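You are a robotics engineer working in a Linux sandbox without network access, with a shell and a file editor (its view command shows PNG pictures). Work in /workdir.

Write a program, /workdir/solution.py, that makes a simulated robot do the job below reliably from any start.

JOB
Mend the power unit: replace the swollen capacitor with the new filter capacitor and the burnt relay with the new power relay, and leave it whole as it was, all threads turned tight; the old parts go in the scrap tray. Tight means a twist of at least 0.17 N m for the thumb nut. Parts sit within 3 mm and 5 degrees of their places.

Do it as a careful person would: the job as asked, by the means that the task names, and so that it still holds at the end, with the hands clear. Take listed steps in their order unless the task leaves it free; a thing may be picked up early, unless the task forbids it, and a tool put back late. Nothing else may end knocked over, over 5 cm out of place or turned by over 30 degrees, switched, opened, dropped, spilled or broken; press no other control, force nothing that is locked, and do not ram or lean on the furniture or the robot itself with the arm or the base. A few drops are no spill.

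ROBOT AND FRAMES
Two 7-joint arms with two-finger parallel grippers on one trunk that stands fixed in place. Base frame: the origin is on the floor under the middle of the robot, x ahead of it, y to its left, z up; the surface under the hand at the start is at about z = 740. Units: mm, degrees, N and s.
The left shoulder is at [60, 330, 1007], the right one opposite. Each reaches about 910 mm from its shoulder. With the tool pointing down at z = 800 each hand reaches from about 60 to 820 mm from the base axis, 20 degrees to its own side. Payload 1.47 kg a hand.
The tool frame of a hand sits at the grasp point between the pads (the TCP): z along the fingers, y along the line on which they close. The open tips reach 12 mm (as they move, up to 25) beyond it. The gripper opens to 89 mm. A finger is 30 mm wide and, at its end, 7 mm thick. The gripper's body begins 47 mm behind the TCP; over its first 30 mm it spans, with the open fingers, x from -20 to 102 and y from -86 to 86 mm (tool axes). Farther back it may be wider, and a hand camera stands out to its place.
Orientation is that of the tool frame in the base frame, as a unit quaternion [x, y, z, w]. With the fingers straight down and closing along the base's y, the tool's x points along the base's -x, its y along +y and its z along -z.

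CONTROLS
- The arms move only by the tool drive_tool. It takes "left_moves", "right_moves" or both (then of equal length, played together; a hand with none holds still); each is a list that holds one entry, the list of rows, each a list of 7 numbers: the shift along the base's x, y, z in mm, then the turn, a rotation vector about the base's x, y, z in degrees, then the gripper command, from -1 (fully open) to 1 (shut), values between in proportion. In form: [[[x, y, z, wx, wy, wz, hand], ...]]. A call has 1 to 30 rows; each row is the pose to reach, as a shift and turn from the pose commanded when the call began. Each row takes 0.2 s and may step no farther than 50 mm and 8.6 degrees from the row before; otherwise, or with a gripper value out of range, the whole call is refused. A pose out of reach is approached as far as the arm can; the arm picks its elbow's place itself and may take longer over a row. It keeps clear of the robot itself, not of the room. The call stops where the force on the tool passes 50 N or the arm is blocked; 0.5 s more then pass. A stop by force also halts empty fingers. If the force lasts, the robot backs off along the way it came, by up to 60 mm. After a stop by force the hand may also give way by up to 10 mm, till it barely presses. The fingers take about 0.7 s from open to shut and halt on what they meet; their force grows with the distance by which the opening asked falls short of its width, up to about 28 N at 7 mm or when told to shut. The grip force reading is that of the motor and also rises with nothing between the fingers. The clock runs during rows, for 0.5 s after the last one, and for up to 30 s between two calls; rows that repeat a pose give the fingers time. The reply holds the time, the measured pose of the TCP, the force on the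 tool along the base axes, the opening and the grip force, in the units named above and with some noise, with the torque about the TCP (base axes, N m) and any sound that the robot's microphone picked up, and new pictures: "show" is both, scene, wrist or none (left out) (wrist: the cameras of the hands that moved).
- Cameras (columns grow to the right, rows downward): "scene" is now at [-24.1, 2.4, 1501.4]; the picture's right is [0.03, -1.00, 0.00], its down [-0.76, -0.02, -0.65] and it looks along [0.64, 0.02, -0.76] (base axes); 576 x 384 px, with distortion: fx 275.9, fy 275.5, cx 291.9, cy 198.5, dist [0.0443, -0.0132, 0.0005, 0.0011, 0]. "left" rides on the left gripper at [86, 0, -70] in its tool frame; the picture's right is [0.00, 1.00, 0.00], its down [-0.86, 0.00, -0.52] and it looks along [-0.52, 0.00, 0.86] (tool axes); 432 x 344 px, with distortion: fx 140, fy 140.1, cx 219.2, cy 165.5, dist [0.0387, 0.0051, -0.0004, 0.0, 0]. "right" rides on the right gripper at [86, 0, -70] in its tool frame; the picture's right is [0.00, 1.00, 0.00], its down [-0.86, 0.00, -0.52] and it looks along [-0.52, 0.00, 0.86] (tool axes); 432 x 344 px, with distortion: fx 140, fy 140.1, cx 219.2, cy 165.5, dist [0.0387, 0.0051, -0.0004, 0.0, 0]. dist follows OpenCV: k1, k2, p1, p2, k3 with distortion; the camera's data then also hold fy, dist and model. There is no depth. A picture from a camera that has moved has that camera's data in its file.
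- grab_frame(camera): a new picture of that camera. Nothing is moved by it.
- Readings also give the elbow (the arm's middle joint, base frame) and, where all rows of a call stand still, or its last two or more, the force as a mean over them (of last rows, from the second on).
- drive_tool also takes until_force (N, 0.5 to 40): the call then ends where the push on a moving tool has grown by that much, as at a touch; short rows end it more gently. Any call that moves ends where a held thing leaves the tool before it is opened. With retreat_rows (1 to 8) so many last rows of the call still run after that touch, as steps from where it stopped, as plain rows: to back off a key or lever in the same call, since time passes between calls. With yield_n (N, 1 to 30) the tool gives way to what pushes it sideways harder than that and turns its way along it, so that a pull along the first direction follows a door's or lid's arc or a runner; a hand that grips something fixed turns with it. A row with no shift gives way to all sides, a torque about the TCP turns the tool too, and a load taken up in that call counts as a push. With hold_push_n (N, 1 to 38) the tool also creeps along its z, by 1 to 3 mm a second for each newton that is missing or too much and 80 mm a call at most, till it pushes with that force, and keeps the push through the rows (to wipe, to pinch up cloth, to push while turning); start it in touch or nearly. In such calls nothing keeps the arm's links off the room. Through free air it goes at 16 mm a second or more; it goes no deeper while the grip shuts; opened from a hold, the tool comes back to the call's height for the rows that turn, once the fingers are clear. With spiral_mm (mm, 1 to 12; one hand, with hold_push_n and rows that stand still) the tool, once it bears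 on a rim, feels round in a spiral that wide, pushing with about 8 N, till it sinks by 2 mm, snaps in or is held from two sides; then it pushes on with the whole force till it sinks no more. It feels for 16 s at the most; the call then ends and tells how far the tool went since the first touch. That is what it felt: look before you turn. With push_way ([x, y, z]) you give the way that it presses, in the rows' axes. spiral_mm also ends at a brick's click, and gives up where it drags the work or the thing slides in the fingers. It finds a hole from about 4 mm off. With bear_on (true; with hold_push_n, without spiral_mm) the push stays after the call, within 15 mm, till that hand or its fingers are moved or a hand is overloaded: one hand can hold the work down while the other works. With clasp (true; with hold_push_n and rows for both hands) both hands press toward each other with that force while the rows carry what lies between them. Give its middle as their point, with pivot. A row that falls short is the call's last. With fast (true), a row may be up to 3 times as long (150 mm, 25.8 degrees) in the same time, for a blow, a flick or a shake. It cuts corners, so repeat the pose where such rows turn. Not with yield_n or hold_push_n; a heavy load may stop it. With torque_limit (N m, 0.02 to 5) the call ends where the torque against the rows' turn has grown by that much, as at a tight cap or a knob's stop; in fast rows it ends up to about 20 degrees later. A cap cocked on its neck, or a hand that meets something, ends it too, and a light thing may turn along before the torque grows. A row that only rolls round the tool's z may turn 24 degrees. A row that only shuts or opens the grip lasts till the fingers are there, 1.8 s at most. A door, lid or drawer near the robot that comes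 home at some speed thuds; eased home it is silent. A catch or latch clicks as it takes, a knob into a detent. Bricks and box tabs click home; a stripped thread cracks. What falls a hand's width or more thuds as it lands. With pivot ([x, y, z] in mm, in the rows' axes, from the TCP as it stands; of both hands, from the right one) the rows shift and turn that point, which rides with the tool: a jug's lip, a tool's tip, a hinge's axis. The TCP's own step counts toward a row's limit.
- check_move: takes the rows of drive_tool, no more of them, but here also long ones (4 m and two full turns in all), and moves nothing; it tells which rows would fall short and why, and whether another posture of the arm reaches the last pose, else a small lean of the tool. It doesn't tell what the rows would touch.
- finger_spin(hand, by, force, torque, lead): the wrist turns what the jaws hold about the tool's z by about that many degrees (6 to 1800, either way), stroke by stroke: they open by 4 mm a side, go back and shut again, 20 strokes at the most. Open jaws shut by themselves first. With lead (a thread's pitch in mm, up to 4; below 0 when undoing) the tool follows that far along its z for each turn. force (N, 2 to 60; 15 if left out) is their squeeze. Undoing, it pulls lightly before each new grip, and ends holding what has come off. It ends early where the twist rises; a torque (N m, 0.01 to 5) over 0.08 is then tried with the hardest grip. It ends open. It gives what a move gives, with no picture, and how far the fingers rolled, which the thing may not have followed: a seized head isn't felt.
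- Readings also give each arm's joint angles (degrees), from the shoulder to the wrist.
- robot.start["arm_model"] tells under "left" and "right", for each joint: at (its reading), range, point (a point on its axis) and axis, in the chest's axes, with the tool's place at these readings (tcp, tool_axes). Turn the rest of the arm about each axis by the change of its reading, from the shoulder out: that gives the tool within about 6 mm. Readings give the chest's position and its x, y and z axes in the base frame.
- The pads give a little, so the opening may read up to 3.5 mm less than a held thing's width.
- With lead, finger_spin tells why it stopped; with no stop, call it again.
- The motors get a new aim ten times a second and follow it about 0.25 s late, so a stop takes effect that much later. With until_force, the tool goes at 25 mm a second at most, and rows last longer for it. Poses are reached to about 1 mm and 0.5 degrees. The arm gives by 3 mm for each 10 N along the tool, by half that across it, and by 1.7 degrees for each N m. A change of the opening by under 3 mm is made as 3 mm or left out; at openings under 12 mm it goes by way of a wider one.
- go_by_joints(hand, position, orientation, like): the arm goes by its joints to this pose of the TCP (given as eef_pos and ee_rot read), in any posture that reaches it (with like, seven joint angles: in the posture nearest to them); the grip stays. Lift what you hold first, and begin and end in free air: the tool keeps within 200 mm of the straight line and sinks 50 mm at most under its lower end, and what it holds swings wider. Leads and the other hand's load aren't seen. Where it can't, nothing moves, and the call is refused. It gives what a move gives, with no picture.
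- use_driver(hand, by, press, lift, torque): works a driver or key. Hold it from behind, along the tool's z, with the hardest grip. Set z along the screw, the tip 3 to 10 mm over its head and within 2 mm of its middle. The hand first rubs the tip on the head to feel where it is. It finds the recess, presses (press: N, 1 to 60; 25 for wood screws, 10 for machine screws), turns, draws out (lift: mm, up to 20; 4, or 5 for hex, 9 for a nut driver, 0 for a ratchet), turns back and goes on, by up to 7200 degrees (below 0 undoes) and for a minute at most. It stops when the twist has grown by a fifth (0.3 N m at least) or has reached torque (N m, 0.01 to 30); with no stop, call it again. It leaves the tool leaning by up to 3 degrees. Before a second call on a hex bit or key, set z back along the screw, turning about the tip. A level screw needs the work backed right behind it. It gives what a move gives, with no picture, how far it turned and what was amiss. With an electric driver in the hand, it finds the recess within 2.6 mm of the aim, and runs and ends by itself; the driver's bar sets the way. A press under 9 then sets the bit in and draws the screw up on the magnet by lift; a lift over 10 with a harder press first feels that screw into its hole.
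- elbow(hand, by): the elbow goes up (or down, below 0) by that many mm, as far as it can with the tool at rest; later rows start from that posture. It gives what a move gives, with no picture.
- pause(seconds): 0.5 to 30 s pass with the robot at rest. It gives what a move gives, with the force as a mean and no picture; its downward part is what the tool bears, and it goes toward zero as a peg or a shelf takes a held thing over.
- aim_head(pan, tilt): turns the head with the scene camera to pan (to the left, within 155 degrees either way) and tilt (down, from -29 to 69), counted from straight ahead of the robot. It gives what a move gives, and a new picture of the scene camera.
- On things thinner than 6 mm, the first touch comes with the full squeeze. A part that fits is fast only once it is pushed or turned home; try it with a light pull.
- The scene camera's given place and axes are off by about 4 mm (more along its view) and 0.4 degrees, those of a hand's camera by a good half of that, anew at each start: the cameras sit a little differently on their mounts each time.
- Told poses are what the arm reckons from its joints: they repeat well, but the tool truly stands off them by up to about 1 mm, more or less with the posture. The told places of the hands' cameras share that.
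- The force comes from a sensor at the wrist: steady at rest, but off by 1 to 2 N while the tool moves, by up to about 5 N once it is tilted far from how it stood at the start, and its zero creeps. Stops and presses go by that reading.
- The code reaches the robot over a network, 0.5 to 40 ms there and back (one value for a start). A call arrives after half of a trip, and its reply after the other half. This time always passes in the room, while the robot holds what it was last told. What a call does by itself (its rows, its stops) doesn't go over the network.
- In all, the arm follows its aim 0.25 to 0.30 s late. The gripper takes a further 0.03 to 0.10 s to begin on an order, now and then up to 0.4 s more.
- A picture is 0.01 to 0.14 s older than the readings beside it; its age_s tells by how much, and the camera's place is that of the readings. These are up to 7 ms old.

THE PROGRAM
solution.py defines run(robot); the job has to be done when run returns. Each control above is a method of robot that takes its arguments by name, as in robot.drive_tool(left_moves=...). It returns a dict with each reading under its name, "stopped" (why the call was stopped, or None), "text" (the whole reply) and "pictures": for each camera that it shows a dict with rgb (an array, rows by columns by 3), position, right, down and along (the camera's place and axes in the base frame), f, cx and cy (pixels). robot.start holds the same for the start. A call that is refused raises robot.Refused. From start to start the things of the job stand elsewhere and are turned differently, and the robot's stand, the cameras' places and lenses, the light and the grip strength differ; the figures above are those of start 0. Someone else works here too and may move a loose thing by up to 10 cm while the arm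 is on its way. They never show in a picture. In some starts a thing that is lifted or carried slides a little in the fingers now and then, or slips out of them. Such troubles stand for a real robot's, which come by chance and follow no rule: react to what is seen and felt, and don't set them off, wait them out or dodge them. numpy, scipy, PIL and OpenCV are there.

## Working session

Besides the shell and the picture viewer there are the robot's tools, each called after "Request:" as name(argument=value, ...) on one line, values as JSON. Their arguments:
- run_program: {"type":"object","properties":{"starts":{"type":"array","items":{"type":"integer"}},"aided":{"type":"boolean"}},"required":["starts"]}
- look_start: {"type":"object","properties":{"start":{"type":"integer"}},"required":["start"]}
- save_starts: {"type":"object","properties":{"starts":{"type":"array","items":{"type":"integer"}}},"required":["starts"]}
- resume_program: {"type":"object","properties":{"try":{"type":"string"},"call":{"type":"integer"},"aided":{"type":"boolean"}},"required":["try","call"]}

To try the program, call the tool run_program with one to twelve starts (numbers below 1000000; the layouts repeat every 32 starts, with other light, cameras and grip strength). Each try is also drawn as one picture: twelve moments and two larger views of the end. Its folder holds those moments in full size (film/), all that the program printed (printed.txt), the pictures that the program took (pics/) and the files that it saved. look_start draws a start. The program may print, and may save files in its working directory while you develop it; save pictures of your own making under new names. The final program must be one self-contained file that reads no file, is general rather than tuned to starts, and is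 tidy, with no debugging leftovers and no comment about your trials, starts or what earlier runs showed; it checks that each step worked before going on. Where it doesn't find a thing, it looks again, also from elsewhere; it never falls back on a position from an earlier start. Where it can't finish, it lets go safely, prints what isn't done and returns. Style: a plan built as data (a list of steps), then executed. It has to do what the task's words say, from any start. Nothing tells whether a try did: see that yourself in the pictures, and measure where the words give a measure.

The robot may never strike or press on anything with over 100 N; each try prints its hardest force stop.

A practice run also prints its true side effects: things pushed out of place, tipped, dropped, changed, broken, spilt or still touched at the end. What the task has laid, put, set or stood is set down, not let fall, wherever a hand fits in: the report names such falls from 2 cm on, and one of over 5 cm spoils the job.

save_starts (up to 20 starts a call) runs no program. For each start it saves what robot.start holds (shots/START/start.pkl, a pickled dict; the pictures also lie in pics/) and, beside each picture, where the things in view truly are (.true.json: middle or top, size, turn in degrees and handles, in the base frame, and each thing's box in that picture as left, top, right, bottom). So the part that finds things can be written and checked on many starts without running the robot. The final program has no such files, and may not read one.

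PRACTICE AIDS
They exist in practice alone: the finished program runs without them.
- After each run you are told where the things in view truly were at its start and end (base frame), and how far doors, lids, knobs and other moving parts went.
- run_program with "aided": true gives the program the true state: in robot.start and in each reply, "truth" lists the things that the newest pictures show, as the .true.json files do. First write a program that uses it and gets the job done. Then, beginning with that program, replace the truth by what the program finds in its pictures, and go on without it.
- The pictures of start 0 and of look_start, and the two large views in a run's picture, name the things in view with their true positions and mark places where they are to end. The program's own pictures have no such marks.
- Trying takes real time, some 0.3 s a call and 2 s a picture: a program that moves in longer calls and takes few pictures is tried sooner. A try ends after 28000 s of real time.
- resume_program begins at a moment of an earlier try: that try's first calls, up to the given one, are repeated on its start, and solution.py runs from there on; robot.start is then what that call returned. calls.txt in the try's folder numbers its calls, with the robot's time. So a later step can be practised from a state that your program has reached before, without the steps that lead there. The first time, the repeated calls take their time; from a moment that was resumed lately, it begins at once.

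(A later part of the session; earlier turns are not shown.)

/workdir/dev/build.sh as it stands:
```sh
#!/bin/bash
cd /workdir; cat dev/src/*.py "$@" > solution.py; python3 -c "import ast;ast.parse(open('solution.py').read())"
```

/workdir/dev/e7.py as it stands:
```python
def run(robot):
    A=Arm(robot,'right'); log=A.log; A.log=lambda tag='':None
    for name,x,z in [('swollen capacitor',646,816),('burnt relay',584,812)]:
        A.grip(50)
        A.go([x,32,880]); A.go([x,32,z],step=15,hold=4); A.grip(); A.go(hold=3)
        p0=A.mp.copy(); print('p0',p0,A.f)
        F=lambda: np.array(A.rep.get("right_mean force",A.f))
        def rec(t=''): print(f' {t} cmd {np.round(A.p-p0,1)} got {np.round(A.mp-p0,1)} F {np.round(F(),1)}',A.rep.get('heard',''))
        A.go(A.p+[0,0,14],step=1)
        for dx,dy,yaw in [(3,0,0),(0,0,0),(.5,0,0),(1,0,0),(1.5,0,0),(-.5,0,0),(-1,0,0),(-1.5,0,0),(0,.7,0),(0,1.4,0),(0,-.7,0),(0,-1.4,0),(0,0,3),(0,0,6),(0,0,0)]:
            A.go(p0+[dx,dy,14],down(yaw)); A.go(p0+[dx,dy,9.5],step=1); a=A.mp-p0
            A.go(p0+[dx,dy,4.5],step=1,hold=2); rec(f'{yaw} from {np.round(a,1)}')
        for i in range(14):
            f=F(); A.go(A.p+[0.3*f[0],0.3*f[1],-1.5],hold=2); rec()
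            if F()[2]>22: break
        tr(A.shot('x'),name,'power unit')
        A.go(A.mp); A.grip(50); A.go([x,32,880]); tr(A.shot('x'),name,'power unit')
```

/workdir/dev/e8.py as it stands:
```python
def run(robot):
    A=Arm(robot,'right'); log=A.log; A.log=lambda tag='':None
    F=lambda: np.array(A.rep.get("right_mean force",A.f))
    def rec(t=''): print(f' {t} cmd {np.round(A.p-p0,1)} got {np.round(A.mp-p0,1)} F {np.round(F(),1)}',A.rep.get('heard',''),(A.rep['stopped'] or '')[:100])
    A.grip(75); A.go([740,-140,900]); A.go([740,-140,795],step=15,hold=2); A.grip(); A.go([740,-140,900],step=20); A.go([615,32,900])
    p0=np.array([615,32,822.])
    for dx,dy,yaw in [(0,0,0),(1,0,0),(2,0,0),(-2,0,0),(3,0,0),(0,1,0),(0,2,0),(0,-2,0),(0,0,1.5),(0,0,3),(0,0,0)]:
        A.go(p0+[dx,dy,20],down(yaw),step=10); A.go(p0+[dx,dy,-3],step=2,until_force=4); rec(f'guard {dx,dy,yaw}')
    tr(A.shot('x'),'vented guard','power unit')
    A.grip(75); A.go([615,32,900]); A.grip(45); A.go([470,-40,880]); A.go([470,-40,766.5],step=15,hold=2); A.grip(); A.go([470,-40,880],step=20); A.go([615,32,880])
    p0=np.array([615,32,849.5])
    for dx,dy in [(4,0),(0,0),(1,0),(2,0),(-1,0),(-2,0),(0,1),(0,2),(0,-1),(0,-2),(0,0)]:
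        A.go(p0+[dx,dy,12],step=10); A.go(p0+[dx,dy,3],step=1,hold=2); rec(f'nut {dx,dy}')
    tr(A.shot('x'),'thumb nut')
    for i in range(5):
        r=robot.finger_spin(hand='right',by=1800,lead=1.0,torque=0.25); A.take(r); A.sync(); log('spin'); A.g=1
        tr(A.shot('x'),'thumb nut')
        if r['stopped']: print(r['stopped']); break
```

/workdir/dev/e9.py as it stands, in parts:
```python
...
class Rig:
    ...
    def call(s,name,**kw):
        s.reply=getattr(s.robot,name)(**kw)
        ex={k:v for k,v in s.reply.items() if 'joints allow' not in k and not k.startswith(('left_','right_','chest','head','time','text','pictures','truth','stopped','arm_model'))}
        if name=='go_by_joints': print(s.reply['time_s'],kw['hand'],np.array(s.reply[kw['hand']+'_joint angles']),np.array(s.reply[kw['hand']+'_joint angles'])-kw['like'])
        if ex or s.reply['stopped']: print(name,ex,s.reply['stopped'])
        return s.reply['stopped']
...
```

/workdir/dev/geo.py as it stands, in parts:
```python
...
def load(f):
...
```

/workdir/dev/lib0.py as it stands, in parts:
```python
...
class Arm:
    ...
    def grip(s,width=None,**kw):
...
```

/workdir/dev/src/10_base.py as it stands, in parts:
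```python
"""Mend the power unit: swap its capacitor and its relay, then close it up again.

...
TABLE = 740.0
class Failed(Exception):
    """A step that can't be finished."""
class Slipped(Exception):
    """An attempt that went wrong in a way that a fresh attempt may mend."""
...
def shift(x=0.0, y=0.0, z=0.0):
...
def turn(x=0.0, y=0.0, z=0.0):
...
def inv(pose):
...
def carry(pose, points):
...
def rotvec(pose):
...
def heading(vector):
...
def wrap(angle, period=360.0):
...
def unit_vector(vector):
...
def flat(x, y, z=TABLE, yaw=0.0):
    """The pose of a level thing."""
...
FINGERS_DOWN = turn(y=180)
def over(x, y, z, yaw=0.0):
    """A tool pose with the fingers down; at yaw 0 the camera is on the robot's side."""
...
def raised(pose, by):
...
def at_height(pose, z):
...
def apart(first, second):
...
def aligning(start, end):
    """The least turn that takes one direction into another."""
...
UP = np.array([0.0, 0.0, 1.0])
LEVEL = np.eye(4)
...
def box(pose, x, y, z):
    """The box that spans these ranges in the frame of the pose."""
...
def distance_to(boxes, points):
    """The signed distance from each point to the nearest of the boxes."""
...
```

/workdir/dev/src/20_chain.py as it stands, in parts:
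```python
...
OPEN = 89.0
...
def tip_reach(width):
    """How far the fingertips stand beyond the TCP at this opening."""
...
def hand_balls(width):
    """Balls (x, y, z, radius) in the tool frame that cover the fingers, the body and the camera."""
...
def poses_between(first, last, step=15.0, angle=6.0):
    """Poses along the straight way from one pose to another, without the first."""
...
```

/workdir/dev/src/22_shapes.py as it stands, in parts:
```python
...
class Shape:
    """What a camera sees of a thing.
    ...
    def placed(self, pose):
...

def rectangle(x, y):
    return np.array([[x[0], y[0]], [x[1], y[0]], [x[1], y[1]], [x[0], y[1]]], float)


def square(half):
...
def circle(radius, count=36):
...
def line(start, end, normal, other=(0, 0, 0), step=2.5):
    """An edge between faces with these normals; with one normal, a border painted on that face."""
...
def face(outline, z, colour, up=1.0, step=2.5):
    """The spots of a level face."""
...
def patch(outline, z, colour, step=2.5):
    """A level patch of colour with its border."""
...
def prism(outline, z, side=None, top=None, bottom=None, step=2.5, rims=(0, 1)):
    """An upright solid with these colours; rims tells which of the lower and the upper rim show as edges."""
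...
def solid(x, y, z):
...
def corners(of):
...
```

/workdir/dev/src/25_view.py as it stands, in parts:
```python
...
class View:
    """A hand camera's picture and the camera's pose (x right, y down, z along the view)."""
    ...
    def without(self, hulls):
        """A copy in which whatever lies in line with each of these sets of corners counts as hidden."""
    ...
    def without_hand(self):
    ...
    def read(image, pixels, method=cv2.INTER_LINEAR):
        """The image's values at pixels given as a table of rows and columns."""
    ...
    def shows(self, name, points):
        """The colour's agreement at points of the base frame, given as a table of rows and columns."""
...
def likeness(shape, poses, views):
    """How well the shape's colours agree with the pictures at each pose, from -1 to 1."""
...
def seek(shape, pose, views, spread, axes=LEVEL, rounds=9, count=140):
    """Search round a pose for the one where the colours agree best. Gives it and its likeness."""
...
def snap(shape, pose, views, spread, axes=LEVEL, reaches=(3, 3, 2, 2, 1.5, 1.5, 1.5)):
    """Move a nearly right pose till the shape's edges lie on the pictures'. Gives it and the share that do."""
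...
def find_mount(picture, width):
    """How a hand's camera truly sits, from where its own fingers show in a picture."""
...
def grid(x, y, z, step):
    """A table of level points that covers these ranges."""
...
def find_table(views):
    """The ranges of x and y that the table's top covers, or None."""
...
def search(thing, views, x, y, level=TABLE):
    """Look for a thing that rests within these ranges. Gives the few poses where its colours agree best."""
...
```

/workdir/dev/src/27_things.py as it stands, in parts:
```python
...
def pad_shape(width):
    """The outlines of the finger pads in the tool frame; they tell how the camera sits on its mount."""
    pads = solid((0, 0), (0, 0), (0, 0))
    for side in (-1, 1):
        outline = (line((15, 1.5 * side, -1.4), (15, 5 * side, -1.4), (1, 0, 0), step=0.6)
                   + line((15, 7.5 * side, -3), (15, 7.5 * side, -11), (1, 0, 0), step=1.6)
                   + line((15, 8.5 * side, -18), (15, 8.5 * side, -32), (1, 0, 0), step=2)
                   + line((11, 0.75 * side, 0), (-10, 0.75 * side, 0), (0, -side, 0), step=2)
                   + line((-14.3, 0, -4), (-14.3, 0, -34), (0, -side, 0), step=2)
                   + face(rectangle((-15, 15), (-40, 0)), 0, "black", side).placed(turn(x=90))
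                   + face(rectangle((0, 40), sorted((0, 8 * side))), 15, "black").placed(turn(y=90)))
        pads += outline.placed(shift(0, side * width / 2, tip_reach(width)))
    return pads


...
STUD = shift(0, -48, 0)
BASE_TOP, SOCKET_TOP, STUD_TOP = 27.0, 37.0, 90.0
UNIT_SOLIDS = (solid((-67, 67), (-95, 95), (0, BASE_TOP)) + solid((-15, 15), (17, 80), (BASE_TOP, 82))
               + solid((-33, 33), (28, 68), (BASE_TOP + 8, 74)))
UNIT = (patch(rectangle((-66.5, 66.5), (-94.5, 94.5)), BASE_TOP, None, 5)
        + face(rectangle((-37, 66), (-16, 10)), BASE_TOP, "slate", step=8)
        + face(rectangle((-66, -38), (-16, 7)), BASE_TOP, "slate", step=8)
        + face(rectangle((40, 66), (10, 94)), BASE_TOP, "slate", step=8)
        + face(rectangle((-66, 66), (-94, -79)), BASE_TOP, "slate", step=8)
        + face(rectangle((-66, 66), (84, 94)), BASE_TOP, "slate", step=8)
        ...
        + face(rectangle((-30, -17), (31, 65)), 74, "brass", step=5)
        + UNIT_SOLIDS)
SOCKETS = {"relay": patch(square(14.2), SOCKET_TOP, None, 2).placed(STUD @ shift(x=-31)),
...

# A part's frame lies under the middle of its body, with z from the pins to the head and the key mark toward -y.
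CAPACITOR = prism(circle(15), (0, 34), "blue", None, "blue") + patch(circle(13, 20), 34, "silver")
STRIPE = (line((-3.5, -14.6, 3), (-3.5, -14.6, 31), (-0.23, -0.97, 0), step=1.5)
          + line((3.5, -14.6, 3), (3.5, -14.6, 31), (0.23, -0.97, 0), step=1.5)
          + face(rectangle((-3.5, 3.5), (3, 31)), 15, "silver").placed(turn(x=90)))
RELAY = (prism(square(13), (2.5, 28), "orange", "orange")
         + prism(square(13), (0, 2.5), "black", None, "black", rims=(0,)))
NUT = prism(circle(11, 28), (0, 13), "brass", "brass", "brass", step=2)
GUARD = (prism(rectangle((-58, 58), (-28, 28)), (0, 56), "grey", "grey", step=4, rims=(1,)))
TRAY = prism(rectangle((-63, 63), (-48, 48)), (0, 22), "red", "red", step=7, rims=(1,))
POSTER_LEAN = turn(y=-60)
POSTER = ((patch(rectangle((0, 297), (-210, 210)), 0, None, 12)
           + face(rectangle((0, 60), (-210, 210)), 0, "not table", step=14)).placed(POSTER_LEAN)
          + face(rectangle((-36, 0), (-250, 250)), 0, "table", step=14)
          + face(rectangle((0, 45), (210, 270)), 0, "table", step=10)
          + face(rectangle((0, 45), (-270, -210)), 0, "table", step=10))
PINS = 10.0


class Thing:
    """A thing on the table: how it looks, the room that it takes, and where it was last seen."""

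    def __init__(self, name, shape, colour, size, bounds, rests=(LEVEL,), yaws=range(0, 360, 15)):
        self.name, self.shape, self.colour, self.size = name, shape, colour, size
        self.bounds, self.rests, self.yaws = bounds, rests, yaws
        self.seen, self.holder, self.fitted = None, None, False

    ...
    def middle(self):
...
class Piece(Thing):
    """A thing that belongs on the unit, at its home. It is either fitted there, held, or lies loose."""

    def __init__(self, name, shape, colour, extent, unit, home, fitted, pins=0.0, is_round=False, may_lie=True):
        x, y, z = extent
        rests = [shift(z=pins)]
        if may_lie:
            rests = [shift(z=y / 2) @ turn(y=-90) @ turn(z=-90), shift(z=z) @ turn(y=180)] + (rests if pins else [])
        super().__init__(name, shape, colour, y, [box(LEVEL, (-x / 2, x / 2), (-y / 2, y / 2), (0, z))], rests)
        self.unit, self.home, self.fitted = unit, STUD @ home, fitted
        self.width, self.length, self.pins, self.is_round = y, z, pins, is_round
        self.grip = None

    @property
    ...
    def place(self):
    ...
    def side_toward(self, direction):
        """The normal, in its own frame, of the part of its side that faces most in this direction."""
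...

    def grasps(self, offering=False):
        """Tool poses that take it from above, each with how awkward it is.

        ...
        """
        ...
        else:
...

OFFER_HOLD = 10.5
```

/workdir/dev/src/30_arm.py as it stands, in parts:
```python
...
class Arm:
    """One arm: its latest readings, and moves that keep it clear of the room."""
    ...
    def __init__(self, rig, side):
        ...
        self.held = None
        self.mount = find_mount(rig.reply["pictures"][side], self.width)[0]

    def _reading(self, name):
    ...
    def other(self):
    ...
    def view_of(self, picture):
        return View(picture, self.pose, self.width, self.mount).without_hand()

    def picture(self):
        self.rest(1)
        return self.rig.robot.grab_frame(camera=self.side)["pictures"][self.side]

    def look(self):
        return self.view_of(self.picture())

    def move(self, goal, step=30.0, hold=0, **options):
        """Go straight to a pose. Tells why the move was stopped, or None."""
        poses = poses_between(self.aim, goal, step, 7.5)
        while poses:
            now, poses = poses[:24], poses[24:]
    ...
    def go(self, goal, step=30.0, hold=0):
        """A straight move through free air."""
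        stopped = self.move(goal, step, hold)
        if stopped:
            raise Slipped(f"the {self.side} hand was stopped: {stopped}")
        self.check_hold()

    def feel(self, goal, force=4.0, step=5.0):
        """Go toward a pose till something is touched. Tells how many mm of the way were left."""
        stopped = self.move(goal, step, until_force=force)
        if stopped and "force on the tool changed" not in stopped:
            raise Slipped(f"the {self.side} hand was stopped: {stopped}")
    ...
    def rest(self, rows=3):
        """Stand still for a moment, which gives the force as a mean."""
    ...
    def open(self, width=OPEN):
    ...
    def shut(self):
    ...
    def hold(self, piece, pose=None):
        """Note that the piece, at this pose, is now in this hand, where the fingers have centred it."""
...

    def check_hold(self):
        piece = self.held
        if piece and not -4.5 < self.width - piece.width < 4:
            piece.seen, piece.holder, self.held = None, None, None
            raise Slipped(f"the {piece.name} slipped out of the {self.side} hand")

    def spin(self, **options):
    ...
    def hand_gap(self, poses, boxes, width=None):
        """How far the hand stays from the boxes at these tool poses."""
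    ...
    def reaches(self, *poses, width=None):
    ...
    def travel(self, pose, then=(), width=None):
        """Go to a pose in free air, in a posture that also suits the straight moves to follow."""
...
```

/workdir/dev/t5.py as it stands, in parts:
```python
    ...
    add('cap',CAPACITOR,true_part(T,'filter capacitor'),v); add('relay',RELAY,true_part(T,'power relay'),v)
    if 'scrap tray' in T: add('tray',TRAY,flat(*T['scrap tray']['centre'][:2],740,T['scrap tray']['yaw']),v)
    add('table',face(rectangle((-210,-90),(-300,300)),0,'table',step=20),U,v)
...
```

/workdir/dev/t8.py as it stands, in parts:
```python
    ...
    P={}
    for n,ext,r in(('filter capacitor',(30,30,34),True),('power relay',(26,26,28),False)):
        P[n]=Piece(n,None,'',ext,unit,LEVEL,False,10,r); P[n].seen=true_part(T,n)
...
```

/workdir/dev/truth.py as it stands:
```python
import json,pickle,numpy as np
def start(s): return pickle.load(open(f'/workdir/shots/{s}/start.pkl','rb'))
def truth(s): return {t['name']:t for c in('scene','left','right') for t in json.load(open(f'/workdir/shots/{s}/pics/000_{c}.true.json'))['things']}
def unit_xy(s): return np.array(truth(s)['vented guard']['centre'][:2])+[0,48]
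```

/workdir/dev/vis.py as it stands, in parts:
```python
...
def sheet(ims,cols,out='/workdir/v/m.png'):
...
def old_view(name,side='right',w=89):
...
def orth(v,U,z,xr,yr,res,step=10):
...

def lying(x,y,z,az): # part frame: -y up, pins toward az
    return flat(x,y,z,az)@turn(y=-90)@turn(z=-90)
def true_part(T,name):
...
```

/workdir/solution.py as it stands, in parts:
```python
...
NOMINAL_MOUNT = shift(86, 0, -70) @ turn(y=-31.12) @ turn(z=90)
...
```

View /workdir/v/m.png

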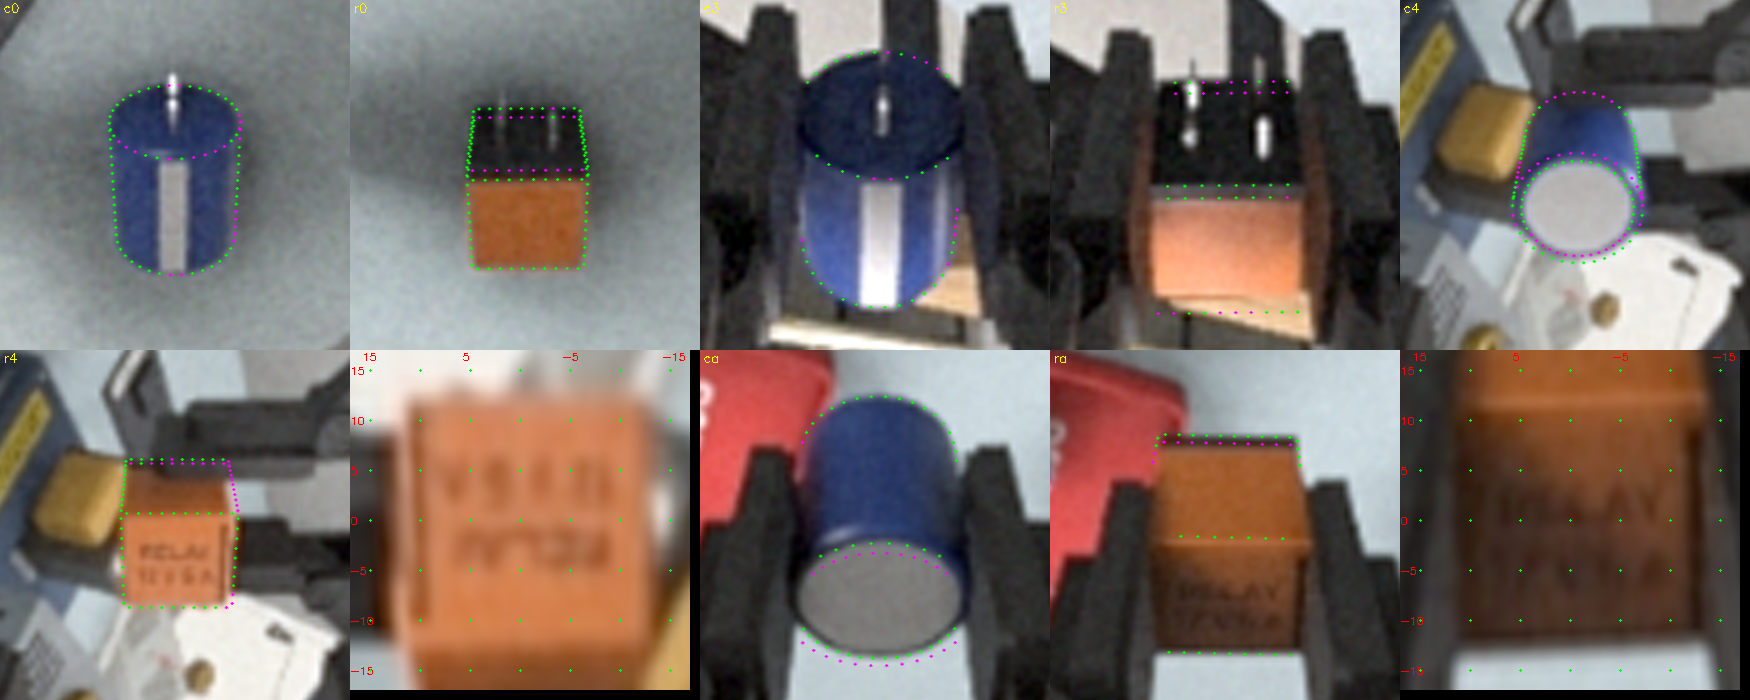

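```bash
cd /workdir/dev; sed -i 's/def lying(x,y,z,az): # part frame: -y up, pins toward az/def lying(x,y,z,az):/; s/return flat(x,y,z,az)@turn(y=-90)@turn(z=-90)/return flat(x,y,z,az)@turn(y=-90)@turn(z=90)/' vis.py; cat > t9.py <<'E'
from vis import *
U=flat(615,80); S=U@STUD; ims=[]
for n,z,xr,yr,res in(('005_start0/stud',83,(-65,65),(-35,35),.2),('005_start0/o0',67,(-65,65),(-35,35),.2),('005_start0/o0',73,(-65,65),(-35,35),.2),('006_start0/s1',37,(-65,65),(-35,35),.2),('006_start0/s1',27,(-65,65),(-35,35),.2)):
    v=old_view(n).without_hand(); sh=UNIT+(GUARD.placed(STUD@shift(z=27)) if 'stud' in n else SOCKETS['relay']+SOCKETS['capacitor'] if 's1' in n else solid((0,0),(0,0),(0,0)))
    A,lk=seek(sh,U,[v],(3,3,0,0,0,2)); B,s=snap(sh,A,[v],(3,3,1,.2,.2,2))
    print(n,'%.2f %.2f'%(lk,s),B[:3,3]-U[:3,3],rotvec(B))
    ims.append(orth(v,B@STUD,z,xr,yr,res))
sheet(ims,5)
E
python3 t9.py
```

```text
005_start0/stud 0.65 0.88 [ 0.34  0.7  -0.35] [ 0.07 -0.02 -0.01]
005_start0/o0 0.84 0.89 [ 0.31  0.38 -0.29] [-0.02  0.05  0.11]
005_start0/o0 0.84 0.89 [ 0.31  0.38 -0.29] [-0.02  0.05  0.11]
006_start0/s1 0.90 0.93 [0.72 0.02 0.07] [ 0.01  0.15 -0.01]
006_start0/s1 0.90 0.93 [0.72 0.02 0.07] [ 0.01  0.15 -0.01]
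```

View /workdir/v/m.png

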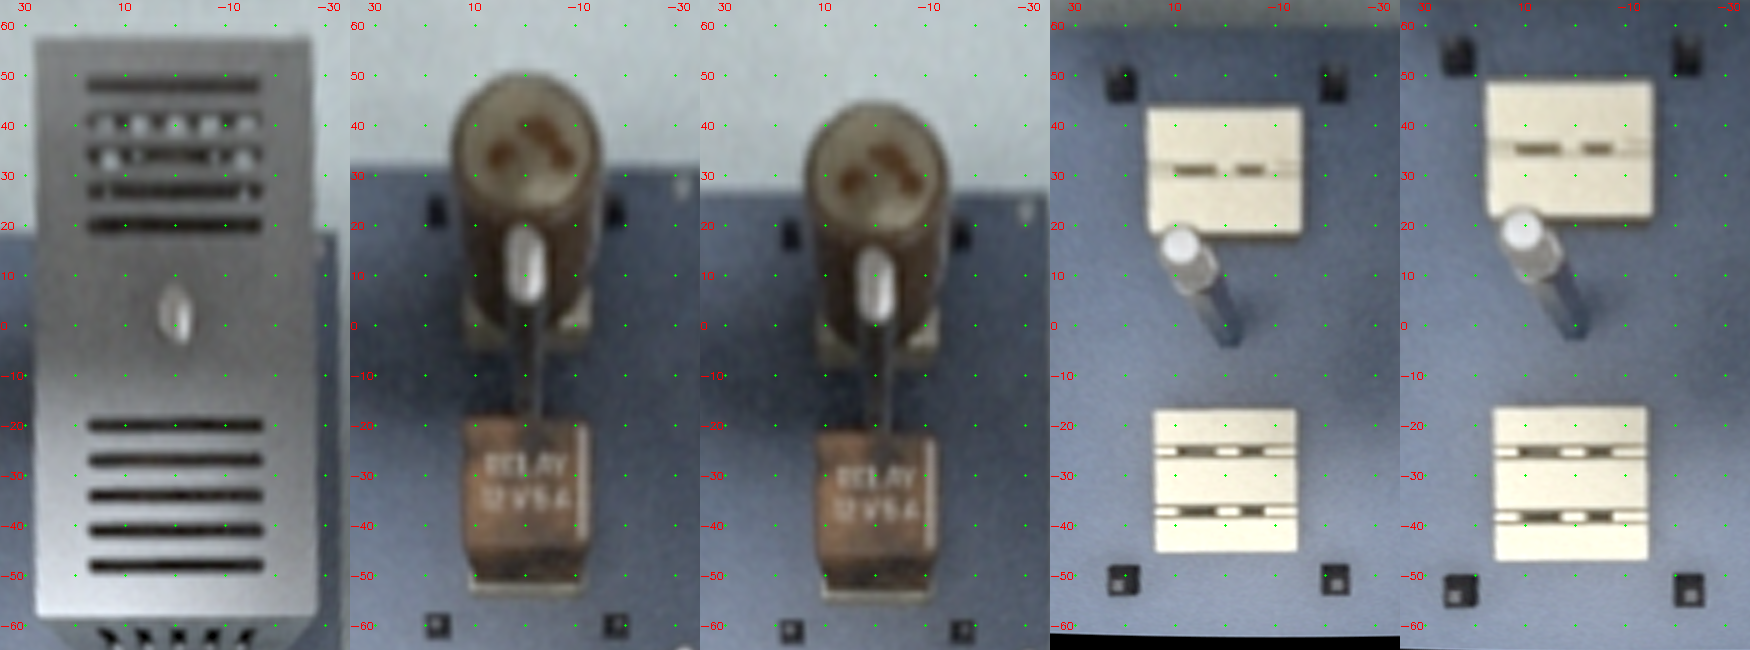

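```bash
cd /workdir/dev; python3 - <<'E'
import re
p='src/27_things.py'; s=open(p).read()
a=s.index("# A part's frame lies"); b=s.index("TRAY = ")
s=s[:a]+'''# A part's frame lies under the middle of its body, with z from the pins to the head and the key mark toward -y.
CAPACITOR = prism(circle(15), (0, 34), "blue", None, "blue") + patch(circle(13, 20), 34, "silver")
STRIPE = (line((-3.5, -14.6, 3), (-3.5, -14.6, 31), (-0.23, -0.97, 0), step=1.5)
          + line((3.5, -14.6, 3), (3.5, -14.6, 31), (0.23, -0.97, 0), step=1.5))
RELAY = (prism(square(13), (2.5, 28), "orange", "orange", rims=(1,))
         + prism(square(13), (0, 2.5), "black", None, "black", rims=(0,))
         + sum((line((13, -12, 2.5), (13, 12, 2.5), (1, 0, 0)).placed(turn(z=angle)) for angle in (0, 90, 180, 270)),
               NOTHING))
OLD_CAPACITOR = prism(circle(15), (0, 34), "brown", "brown", "brown")
OLD_RELAY = prism(square(13), (0, 28), "brown", "brown", "black")
NUT = (prism(circle(11, 28), (0, 13), "brass", "brass", "brass", step=2)
       + patch(circle(3.2, 10), 13, None, 2) + patch(circle(3.2, 10), 0, None, 2).placed(turn(x=180)))
VENTS = [side * x for side in (-1, 1) for x in (20, 27, 34, 41, 48)]
GUARD = sum((patch(rectangle((x - 1.5, x + 1.5), (-17.5, 17.5)), 56, None, 6) for x in VENTS),
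            prism(rectangle((-58, 58), (-28, 28)), (0, 56), "grey", "grey", step=4, rims=(1,)))
'''+s[b:]
s=s.replace("pads = solid((0, 0), (0, 0), (0, 0))","pads = NOTHING")
s=s.replace("turn(y=-90) @ turn(z=-90), shift","turn(y=-90) @ turn(z=90), shift")
s=s.replace('''PINS = 10.0
''','''PINS = 10.0
OFFER_HOLD = 10.5
''').replace('''

OFFER_HOLD = 10.5


''','''


''')
open(p,'w').write(s)
p='src/22_shapes.py'; s=open(p).read()
s=s.replace('''def rectangle(x, y):''','''NOTHING = Shape([], [], [])


def rectangle(x, y):''')
open(p,'w').write(s)
E
tail -8 src/27_things.py; grep -n "OFFER_HOLD" src/*.py; grep -h -A12 "stopped\|row's line" ../runs/009_start0/printed.txt | cut -c1-220 | head -40; python3 - <<'E'
import pickle
st=pickle.load(open('/workdir/shots/0/start.pkl','rb')); print([k for k in st]); print(st['arm_model']['right']['range'])
E
```

```text
                for roll in rolls:
                    dip = FINGER_HALF * np.sin(np.radians(abs(pitch))) + np.sin(np.radians(abs(roll))) * self.width / 4
                    tool = (pose @ turn(z=yaw) @ shift(x=along) @ turn(x=roll) @ turn(y=pitch) @ turn(x=180)
                            @ shift(z=max(depth - dip, 1) - tip_reach(self.width)))
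                    yield abs(pitch) + abs(roll) * (1 if self.is_round else 3), tool



src/27_things.py:60:OFFER_HOLD = 10.5
src/27_things.py:129:        along = self.length / 2 - OFFER_HOLD + FINGER_HALF if offering else 0
['stopped', 'text', 'time_s', 'left_eef_pos', 'left_ee_rot', 'left_force', 'left_ft_torque', 'left_width', 'left_gripper_force', 'left_joint angles', 'left_elbow', 'right_eef_pos', 'right_ee_rot', 'right_force', 'right_ft_torque', 'right_width', 'right_gripper_force', 'right_joint angles', 'right_elbow', 'chest position', 'chest axes', 'head pan, tilt', 'pictures', 'arm_model']
[[-175.0, 175.0], [-116.0, 118.0], [-175.0, 175.0], [-3.0, 181.0], [-175.0, 175.0], [-95.0, 178.0], [-175.0, 175.0]]
```

```bash
cd /workdir/dev; python3 - <<'E'
p='src/27_things.py'; s=open(p).read()
# sockets become part of the unit's shape
a=s.index("        + UNIT_SOLIDS)"); b=s.index("# A part's frame lies")
s=s[:a]+'''        + patch(square(14.2), SOCKET_TOP, None, 2).placed(STUD @ shift(x=-31))
        + patch(rectangle((-12.5, 12.5), (-15.5, 15.5)), SOCKET_TOP, None, 2).placed(STUD @ shift(x=31))
        + solid((-67, 67), (-95, 95), (0, BASE_TOP)) + solid((-15, 15), (17, 80), (BASE_TOP, 82))
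        + solid((-33, 33), (28, 68), (BASE_TOP + 8, 74)) + solid((-3, 3), (-3, 3), (BASE_TOP, STUD_TOP)).placed(STUD))

'''+s[b:]
a=s.index("UNIT_SOLIDS = "); b=s.index("UNIT = (")
s=s[:a]+s[b:]
s=s.replace('''TRAY = prism(rectangle((-63, 63), (-48, 48)), (0, 22), "red", "red", step=7, rims=(1,))
''','''TRAY_FLOOR = 4.0
TRAY = sum((solid((-65, 65), sorted((46 * side, 50 * side)), (0, 22))
            + solid(sorted((61 * side, 65 * side)), (-50, 50), (0, 22)) for side in (-1, 1)),
           prism(rectangle((-63, 63), (-48, 48)), (0, 22), "red", "red", step=7, rims=(1,))
           + solid((-65, 65), (-50, 50), (0, TRAY_FLOOR)))
''')
s=s.replace('''           + face(rectangle((0, 60), (-210, 210)), 0, "not table", step=14)).placed(POSTER_LEAN)''','''           + face(rectangle((0, 60), (-210, 210)), 0, "not table", step=14)
           + solid((0, 297), (-210, 210), (-40, 0))).placed(POSTER_LEAN)''')
s=s.replace('''    def __init__(self, name, shape, colour, size, bounds, rests=(LEVEL,), yaws=range(0, 360, 15)):
        self.name, self.shape, self.colour, self.size = name, shape, colour, size
        self.bounds, self.rests, self.yaws = bounds, rests, yaws
''','''    def __init__(self, name, shape, colour, size, bounds=None, rests=(LEVEL,), yaws=range(0, 360, 15)):
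        self.name, self.shape, self.colour, self.size = name, shape, colour, size
        self.bounds, self.rests, self.yaws = bounds or shape.solids, rests, yaws
''')
s=s.replace('''    def __init__(self, name, shape, colour, extent, unit, home, fitted, pins=0.0, is_round=False, may_lie=True):
        x, y, z = extent
        rests = [shift(z=pins)]
        if may_lie:
            rests = [shift(z=y / 2) @ turn(y=-90) @ turn(z=90), shift(z=z) @ turn(y=180)] + (rests if pins else [])
        super().__init__(name, shape, colour, y, [box(LEVEL, (-x / 2, x / 2), (-y / 2, y / 2), (0, z))], rests)
        self.unit, self.home, self.fitted = unit, STUD @ home, fitted
        self.width, self.length, self.pins, self.is_round = y, z, pins, is_round
        self.grip = None
''','''    def __init__(self, name, shape, colour, extent, unit, home, fitted, pins=0.0, is_round=False):
        x, y, z = extent
        rests = [shift(z=pins), shift(z=y / 2) @ turn(y=-90) @ turn(z=90), shift(z=z) @ turn(y=180)]
        super().__init__(name, shape, colour, y, [box(LEVEL, (-x / 2, x / 2), (-y / 2, y / 2), (0, z))],
                         rests if pins else rests[:1])
        self.unit, self.home, self.fitted = unit, STUD @ home, fitted
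        self.width, self.length, self.pins, self.is_round = y, z, pins, is_round
        self.grip = None
''')
s=s.replace('''    def grasps(self, offering=False):''','''    def head_grasp(self, depth):
        """The tool pose, in its own frame, at which the fingertips reach this far down from its head."""
        return shift(z=self.length - depth + tip_reach(self.width)) @ FINGERS_DOWN

    def resting(self, x, y, level, yaw):
        """The pose in which it would rest at this spot, the same way up as now, turned by yaw about the vertical."""
        up = self.side_toward(self.pose[2, :3]) if self.lies else np.sign(self.pose[2, 2]) * UP
        pose = turn(z=yaw) @ aligning(self.pose[:3, :3] @ up, UP) @ self.pose
        high = self.width / 2 if self.lies else self.length / 2 + self.pins * (up[2] > 0)
        return shift(*(x, y, level + high) - carry(pose, self.bounds[0].pose[:3, 3])) @ pose

    def grasps(self, offering=False):''')
s=s.rstrip('\n')+'''


def read_stripe(view, pose):
    """The turn about a capacitor's axis that brings its frame's -y to the pale stripe, or None."""
    angles = np.arange(-180.0, 180.0, 2.0)
    outward = np.c_[np.sin(np.radians(angles)), -np.cos(np.radians(angles)), 0 * angles]
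    points = carry(pose, 15 * outward[:, None] + np.arange(12.0, 31.0)[:, None] * UP)
    facing = np.sum(outward @ pose[:3, :3].T * unit_vector(view.eye - points[:, 0]) , 1)
    pixels = view.pixels(points)
    red, _, blue = np.moveaxis(view.read(view.rgb, pixels), -1, 0)
    pale = np.percentile(np.clip(red / np.maximum(blue, 0.05), 0, 1), 30, axis=1)
    shown = (view.read(view.clear, pixels).mean(1) > 0.7) & (facing > 0.25)

    def round_about(values, steps):
        return np.array([np.roll(values, step) for step in steps])

    flanks = np.maximum(round_about(pale, (9, 10, 11)).mean(0), round_about(pale, (-9, -10, -11)).mean(0))
    contrast = (round_about(pale, range(-5, 6)).mean(0) - flanks) * round_about(shown, range(-11, 12)).all(0)
    return angles[contrast.argmax()] if contrast.max() > 0.2 else None


def read_label(view, pose):
    """The turn about a relay's axis that brings its frame's -y to the dark bar on its head, or None."""
    if unit_vector(view.eye - pose[:3, 3]) @ pose[:3, 2] < 0.5:
        return None
    darkness = []
    for angle in (0, 90, 180, 270):
        points = carry(pose @ turn(z=angle), grid((-8, 8.1), (-13.5, -6.9), 28, 0.25))
        across = np.median(view.read(view.rgb[..., 0], view.pixels(points), cv2.INTER_CUBIC), 0)
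        darkness.append(max(min(across[:at].max(), across[at:at + 10].max()) / across[at] - 1 for at in range(6, 17)))
    second, first = np.sort(darkness)[-2:]
    return 90.0 * np.argmax(darkness) if first > second + 0.04 else None


'''
s=s.replace("points[:, 0]) , 1)","points[:, 0]), 1)")
open(p,'w').write(s)

p='src/30_arm.py'; s=open(p).read()
s=s.replace('''        self.mount = find_mount(rig.reply["pictures"][side], self.width)[0]
''','''        self.mounts = []
''')
s=s.replace('''        return View(picture, self.pose, self.width, self.mount).without_hand()

    def picture(self):
        self.rest(1)
        return self.rig.robot.grab_frame(camera=self.side)["pictures"][self.side]

    def look(self):
        return self.view_of(self.picture())

    def move(self, goal, step=30.0, hold=0, **options):
        """Go straight to a pose. Tells why the move was stopped, or None."""
        poses = poses_between(self.aim, goal, step, 7.5)
''','''        """The view of a picture just taken. Pictures with the open, empty hand also tell how the camera sits."""
        if self.width > OPEN - 3 and len(self.mounts) < 6:
            self.mounts.append(find_mount(picture, self.width))
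        mounts, shares = map(np.array, zip(*self.mounts))
        return View(picture, self.pose, self.width, np.average(mounts, 0, (shares + 0.01) ** 8)).without_hand()

    def look(self):
        self.rest(1)
        return self.view_of(self.rig.robot.grab_frame(camera=self.side)["pictures"][self.side])

    def move(self, *goals, step=30.0, hold=0, **options):
        """Go straight from pose to pose. Tells why the move was stopped, or None."""
        poses = [pose for a, b in zip((self.aim,) + goals, goals) for pose in poses_between(a, b, step, 7.5)]
''')
s=s.replace("stopped = self.move(goal, step, hold)","stopped = self.move(goal, step=step, hold=hold)")
s=s.replace("stopped = self.move(goal, step, until_force=force)","stopped = self.move(goal, step=step, until_force=force)")
s=s.replace('''stopped: {stopped}")
        self.check_hold()''','''stopped: {stopped}")
        self.rig.check_holds()''')
s=s.replace('''    def check_hold(self):
        piece = self.held
        if piece and not -4.5 < self.width - piece.width < 4:
            piece.seen, piece.holder, self.held = None, None, None
            raise Slipped(f"the {piece.name} slipped out of the {self.side} hand")
''','''    def grips(self, piece):
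        return -4.5 < self.width - piece.width < 4
''')
s=s.rstrip('\n')+'\n\n\n'
open(p,'w').write(s)
E
cat > src/40_rig.py <<'E'
# ---------------------------------------------------------------- knowing where things are

ON_THE_LEVEL = (3, 3, 0.6, 0.3, 0.3, 5)
ASKEW = (4, 4, 5, 10, 10, 6)
HELD_FAST = (1, 0.3, 1, 0.4, 1.2, 0.5)
SLID = (5, 0.3, 5, 0.4, 8, 0.5)
FOUND = 0.75


class Rig:
    """The robot, and what it knows of the things on the table."""

    def __init__(self, robot):
        self.robot, self.reply = robot, robot.start
        self.left, self.right = Arm(self, "left"), Arm(self, "right")
        self.table, self.overview, self.taken = None, [], []
        self.unit = unit = Thing("power unit", UNIT, "yellow", 40)
        self.tray = Thing("scrap tray", TRAY, "red", 100, yaws=range(0, 180, 15))
        self.poster = Thing("poster", POSTER, "not table", 100, yaws=range(-40, 41, 10))
        capacitor = dict(extent=(30, 30, 34), unit=unit, home=shift(31, 0, 39), pins=PINS, is_round=True)
        relay = dict(extent=(26, 26, 28), unit=unit, home=shift(-31, 0, 39), pins=PINS)
        self.pieces = {piece.name: piece for piece in (
            Piece("thumb nut", NUT, "brass", (22, 22, 13), unit, shift(z=83), True, is_round=True),
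            Piece("guard", GUARD, "grey", (116, 56, 56), unit, shift(z=BASE_TOP), True),
            Piece("swollen capacitor", OLD_CAPACITOR, "brown", fitted=True, **capacitor),
            Piece("burnt relay", OLD_RELAY, "brown", fitted=True, **relay),
            Piece("filter capacitor", CAPACITOR, "blue", fitted=False, **capacitor),
            Piece("power relay", RELAY, "orange", fitted=False, **relay))}
        self.things = [unit, self.tray, self.poster, *self.pieces.values()]

    def call(self, name, **arguments):
        self.reply = getattr(self.robot, name)(**arguments)
        return self.reply["stopped"]

    def check_holds(self):
        for arm in (self.left, self.right):
            piece = arm.held
            if piece and not arm.grips(piece):
                piece.seen, piece.holder, arm.held = None, None, None
                raise Slipped(f"the {piece.name} slipped out of the {arm.side} hand")

    def room(self):
        """Boxes for the wall on the table's left, the bench on its right and the poster at its back."""
        (front, _), (right, left) = self.table
        poster = self.poster.boxes() or [box(LEVEL, (front + 380, front + 700), (right, left), (0, 1010))]
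        return poster + [box(LEVEL, (-1000, 1500), (left + 40, left + 500), (0, 2200)),
                         box(LEVEL, (front - 220, 1500), (right - 1000, right - 50), (0, 855))]

    def obstacles(self, but=None, floor=25.0):
        """Boxes for the table, with so much clutter on it, and for all that stands there."""
        return [box(LEVEL, *self.table, (TABLE - 40, TABLE + floor))] + [
            each for thing in self.things if thing is not but and not thing.holder for each in thing.boxes()]

    def _settle(self, thing, pose, views, spread, axes=LEVEL, shape=None):
        """Fit a thing to the views from a rough pose. Gives the pose and a score of up to 2."""
        frame = inv(thing.pose if thing is self.unit and thing.pose is not None else pose)
        others = [each for other in self.things if other is not thing for each in other.boxes(frame)]
        shape = (shape or thing.shape) + Shape([], [], [], others)
        fine, share = snap(shape, seek(shape, pose, views, spread, axes, rounds=6)[0], views, spread, axes)
        return fine, share + likeness(shape, fine, views)[0]

    def _masked(self, views, things):
        hulls = [corners(each) for thing in things for each in thing.boxes()]
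        return [view.without([hull for hull in hulls if (carry(inv(view.pose), hull)[:, 2] > 15).all()])
                for view in views]

    def spot(self, thing, views, near=None, level=TABLE):
        """Look for a thing in these views, all over the table or near a point. Tells whether it is there."""
        x, y = self.table
        if near is not None:
            x, y = (np.clip((at - 135, at + 135), *ends) for at, ends in zip(near, self.table))
        if thing is self.poster:
            x = self.unit.middle[0] + 80, x[1]
        others = [other for other in self.things if other is not thing]
        views = self._masked(views, [other for other in others if other.holder])
        rivals = [other for other in others if not other.fitted or thing is not self.unit]
        if level > TABLE:
            rivals = [other for other in rivals if other is not self.tray]
        tries = search(thing, self._masked(views, rivals), x, y, level)
        fits = [self._settle(thing, pose, views, ON_THE_LEVEL) for pose in tries]
        if thing.pose is not None:
            pose, score = self._settle(thing, thing.pose, views, ON_THE_LEVEL)
            fits.append((pose, score + 0.05))
        pose, score = max(fits, key=lambda fit: fit[1], default=(None, 0.0))
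        if pose is not None and isinstance(thing, Piece) and near is not None:
            askew, other_score = self._settle(thing, pose, views, ASKEW)
            if other_score > score + 0.1:
                pose, score = askew, other_score
        thing.seen = pose if score > FOUND else None
        return score > FOUND

    def regrip(self, arm, view):
        """Measure how the piece sits in the hand, where it may have slid."""
        piece = arm.held
        piece.grip = inv(arm.pose) @ self.held_pose(piece, view)

    def held_pose(self, piece, view, firm=HELD_FAST):
        axes = piece.holder.pose
        fast, score = self._settle(piece, piece.pose, [view], firm, axes)
        slid, other_score = self._settle(piece, piece.pose, [view], np.maximum(SLID, firm), axes)
        return slid if other_score > score + 0.1 else fast

    def home(self, arm):
        """The pose in which a hand is out of the way and overlooks the table."""
        (front, _), sides = self.table
        return over(front + 20, np.mean(sides) + (190 if arm is self.left else -200), TABLE + 320)

    def park(self, arm):
        if not arm.held and arm.width < OPEN - 3:
            arm.open()
        if apart(arm.aim, self.home(arm)) > 1:
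            arm.travel(self.home(arm))

    def overviews(self):
        """Views of the whole table: first from where the hands park, then from elsewhere."""
        for arm in (self.right, self.left):
            self.park(arm)
        self.overview = [self.left.look(), self.right.look()]
        yield self.overview
        for forward, outward, yaw in ((150, -60, 0), (200, 60, 50), (280, -40, -50), (-60, 0, 0)):
            for arm, side in ((self.left, 1), (self.right, -1)):
                pose = shift(forward, side * outward, -20) @ self.home(arm) @ turn(z=side * yaw)
                if arm.hand_gap([pose], self.room()) > 15 and arm.reaches(pose):
                    arm.travel(pose)
                    yield [arm.look()]
                    self.park(arm)

    def find(self, thing):
        """Make sure that the thing's place is known, at least roughly."""
        if thing.pose is None and not any(self.spot(thing, views) for views in self.overviews()):
            raise Failed(f"the {thing.name} is nowhere to be seen")

    def watch(self, arm, thing, level=TABLE):
        """Measure a thing's pose from where the hand is. Gives the view, and how far the thing was off."""
        before, view = thing.middle, arm.look()
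        if not self.spot(thing, [view], before, level):
            raise Slipped(f"the {thing.name} isn't where it was")
        return view, float(np.linalg.norm(thing.middle - before))

    def inspect(self, arm, thing, height=125.0, level=TABLE):
        """Go and look at a thing from close by."""
        self.find(thing)
        boxes = self.room() + self.obstacles()
        for back in (0, 40, 80):
            for yaw in (0, -30, 30, -60, 60, -90, 90):
                pose = over(*thing.middle + height * UP, yaw) @ shift(x=back)
                if arm.hand_gap([pose], boxes) > 12 and arm.reaches(pose):
                    arm.travel(pose)
                    return self.watch(arm, thing, level)[0]
        raise Slipped(f"the {arm.side} hand can't get a view of the {thing.name}")

    def free_spots(self, piece, wish):
        """Spots of bare table with room for the piece and the fingers, the nearest to the wished one first."""
        (front, back), (right, left) = self.table
        points = grid((front + 10, back), (right + 10, left - 10), TABLE, 5)
        bare = np.max([view.shows("table", points) for view in self.overview], 0) > 0.1
        bare &= distance_to(self.obstacles(piece, floor=-40) + self.room() + self.taken, points + 8 * UP) > 8
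        long, wide = (int(half + extra) // 5 * 2 + 1 for half, extra in zip(piece.bounds[0].half, (25, 40)))
        roomy = cv2.erode(bare.astype(np.uint8), np.ones((long, wide)), borderType=cv2.BORDER_CONSTANT, borderValue=0)
        spots = points[::3, ::3][roomy[::3, ::3] > 0][:, :2]
        return spots[np.argsort(np.linalg.norm(spots - wish, axis=1))]


E
cat > src/50_skills.py <<'E'
# ---------------------------------------------------------------- picking up and setting down

STAND_OFF = 55.0
CARRY = TABLE + 165.0


def withdraw(arm):
    """Let go of anything that isn't properly held, and back away from the work."""
    if not arm.held and arm.command > 0.9:
        arm.open(min(arm.width + 16, OPEN))
    near = arm.hand_gap([arm.aim], arm.rig.obstacles()) < 25 or apart(arm.aim, arm.other.aim) < 120
    back = arm.aim @ shift(z=-50 * near)
    arm.move(back, raised(back, max(CARRY - back[2, 3], 0)), step=15)


def choose_grasp(rig, arm, piece, offering):
    """The handiest grasp that has room and is in reach, with the opening for it; or None."""
    boxes = rig.room() + rig.obstacles(piece, floor=0)

    def cost(grasp):
        turned = np.linalg.norm(rotvec(grasp[1] @ inv(FINGERS_DOWN)))
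        return grasp[0] + 0.05 * turned

    roomy = 0
    for _, tool in sorted(piece.grasps(offering), key=cost):
        way = [tool @ shift(z=-back) for back in (STAND_OFF, STAND_OFF / 2, 0)]
        opening = next((piece.width + play for play in (24, 18, 12)
                        if arm.hand_gap(way, boxes, piece.width + play) > 1), None)
        if opening and arm.reaches(*way, width=opening):
            return tool, opening
        roomy += bool(opening)
        if roomy > 25:
            break
    return None


def pick_up(rig, arm, piece, offering=False):
    """Take a loose piece, whose pose is known, from above and lift it. Tells whether the hand can get at it."""
    for _ in range(5):
        grasp = choose_grasp(rig, arm, piece, offering)
        if not grasp:
            return False
        tool, opening = grasp
        ready = tool @ shift(z=-STAND_OFF)
        if apart(ready, arm.aim) < 8 and np.linalg.norm(rotvec(ready @ inv(arm.aim))) < 10:
            break
        arm.open(opening)
        arm.travel(ready, [tool])
        rig.watch(arm, piece)
    else:
        raise Slipped(f"the {piece.name} can't be made out well enough")
    arm.go(ready)
    if arm.feel(tool) > 7:
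        raise Slipped(f"the {arm.side} hand met something on its way to the {piece.name}")
    arm.shut()
    if not arm.grips(piece):
        raise Slipped(f"the {arm.side} hand missed the {piece.name}")
    arm.hold(piece)
    arm.go(raised(arm.aim, 70), step=12)
    rig.regrip(arm, arm.look())
    return True


def set_down(rig, arm, pose):
    """Lower the held piece to this pose till it rests, let go and lift the hand."""
    piece = arm.held
    arm.travel(raised(pose, 70) @ inv(piece.grip), [pose @ inv(piece.grip)])
    rig.regrip(arm, arm.look())
    tool = pose @ inv(piece.grip)
    arm.go(raised(tool, 22), step=15)
    if not 4 < arm.feel(raised(tool, -12), force=3, step=3) < 20:
        rig.check_holds()
        rig.taken.append(box(pose, (-10, 10), (-10, 10), (-20, 20)))
        raise Slipped(f"the {piece.name} didn't come to rest where it should")
    rig.check_holds()
    arm.move(arm.pose)
    arm.open(piece.width + 16)
    arm.go(raised(arm.aim, 70), step=15)


def lay_aside(rig, arm, wish, yaws=(0,)):
    """Set the held piece down on bare table, as near to the wished spot as may be."""
    piece, boxes = arm.held, rig.room() + rig.obstacles(floor=-5)
    for spot in rig.free_spots(piece, wish)[:200:4]:
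        for yaw in yaws:
            pose = piece.resting(*spot, TABLE, yaw)
            way = [raised(pose, up) @ inv(piece.grip) for up in (70, 0)]
            if arm.hand_gap(way, boxes, piece.width + 16) > 1 and arm.reaches(*way):
                return set_down(rig, arm, pose)
    raise Failed(f"there is no free spot for the {piece.name}")


def fetch(rig, arm, piece, offering=False):
    """Get a loose piece into this hand. If the hand can't take it as it lies, move it to a better spot first."""
    for _ in range(3):
        if piece.holder is arm:
            return
        if not piece.holder:
            rig.find(piece)
            nearer = rig.left if piece.middle[1] > rig.unit.middle[1] - 100 else rig.right
            for hand in (arm, arm.other) if arm is nearer or abs(piece.middle[1]) < 250 else (nearer,):
                rig.park(hand.other)
                rig.inspect(hand, piece)
                if hand is arm and pick_up(rig, arm, piece, offering):
                    return
                if pick_up(rig, hand, piece):
                    break
            else:
                raise Slipped(f"neither hand can get at the {piece.name}")
        handy = 180 - heading(-piece.pose[:3, 2]) if piece.lies else -heading(piece.pose[:3, 0])
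        lay_aside(rig, piece.holder, rig.unit.middle[:2] + (-140, 60 if arm is rig.left else -80),
                  [handy + off for off in (0, 30, -30, 60, -60, 90, -90, 120, -120)])
    raise Slipped(f"the {piece.name} won't come to lie well")


# ---------------------------------------------------------------- from hand to hand

def taking_pose(part, pose):
    """The right hand's pose for taking the offered part by its head, as deep as the left hand allows; or None."""
    left = part.holder
    theirs, ours = hand_balls(part.width), np.vstack([hand_balls(part.width + play) for play in (0, 10, 22)])
    for depth in np.arange(21.0, 9.0, -0.5):
        tool = pose @ part.head_grasp(depth)
        between = np.linalg.norm(carry(tool, ours[:, :3])[:, None] - carry(left.pose, theirs[:, :3]), axis=-1)
        if (between - ours[:, 3:] - theirs[:, 3]).min() > 2:
            return tool
    return None


def offering_pose(rig, part):
    """A pose in which the left hand shows the part's head to the right hand, and both arms have room."""
    left, right, boxes = rig.left, rig.right, rig.room() + rig.obstacles()
    level = turn(x=180) @ aligning(-part.grip[:3, 2], (1, 0, 0))
    level = shift(*-carry(level @ part.grip, part.bounds[0].pose[:3, 3])) @ level
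    for offset in ((-140, -20, 160), (-140, -90, 180), (-170, 30, 200)):
        for bearing, dip in ((60, 25), (80, 25), (45, 15), (90, 0)):
            for roll in (0, 45, -45, 90, -90):
                tool = shift(*offset + rig.unit.pose[:3, 3]) @ turn(z=bearing) @ turn(y=dip) @ turn(x=roll) @ level
                taking = tool @ part.grip @ part.head_grasp(18)
                ways = [[taking @ turn(z=angle) @ shift(z=-back) for back in (STAND_OFF, 0)] for angle in (0, 90, 180)]
                if (left.hand_gap([tool], boxes) > 15 and right.hand_gap(sum(ways, []), boxes) > 10
                        and left.reaches(tool, tool @ shift(z=-50)) and right.reaches(*ways[0])):
                    return tool
    raise Slipped(f"there is no room to pass the {part.name} from hand to hand")


def read_key(rig, part, view):
    """Turn the held part's frame so that its key mark is at -y. Tells whether the view shows that mark."""
    holder = part.holder
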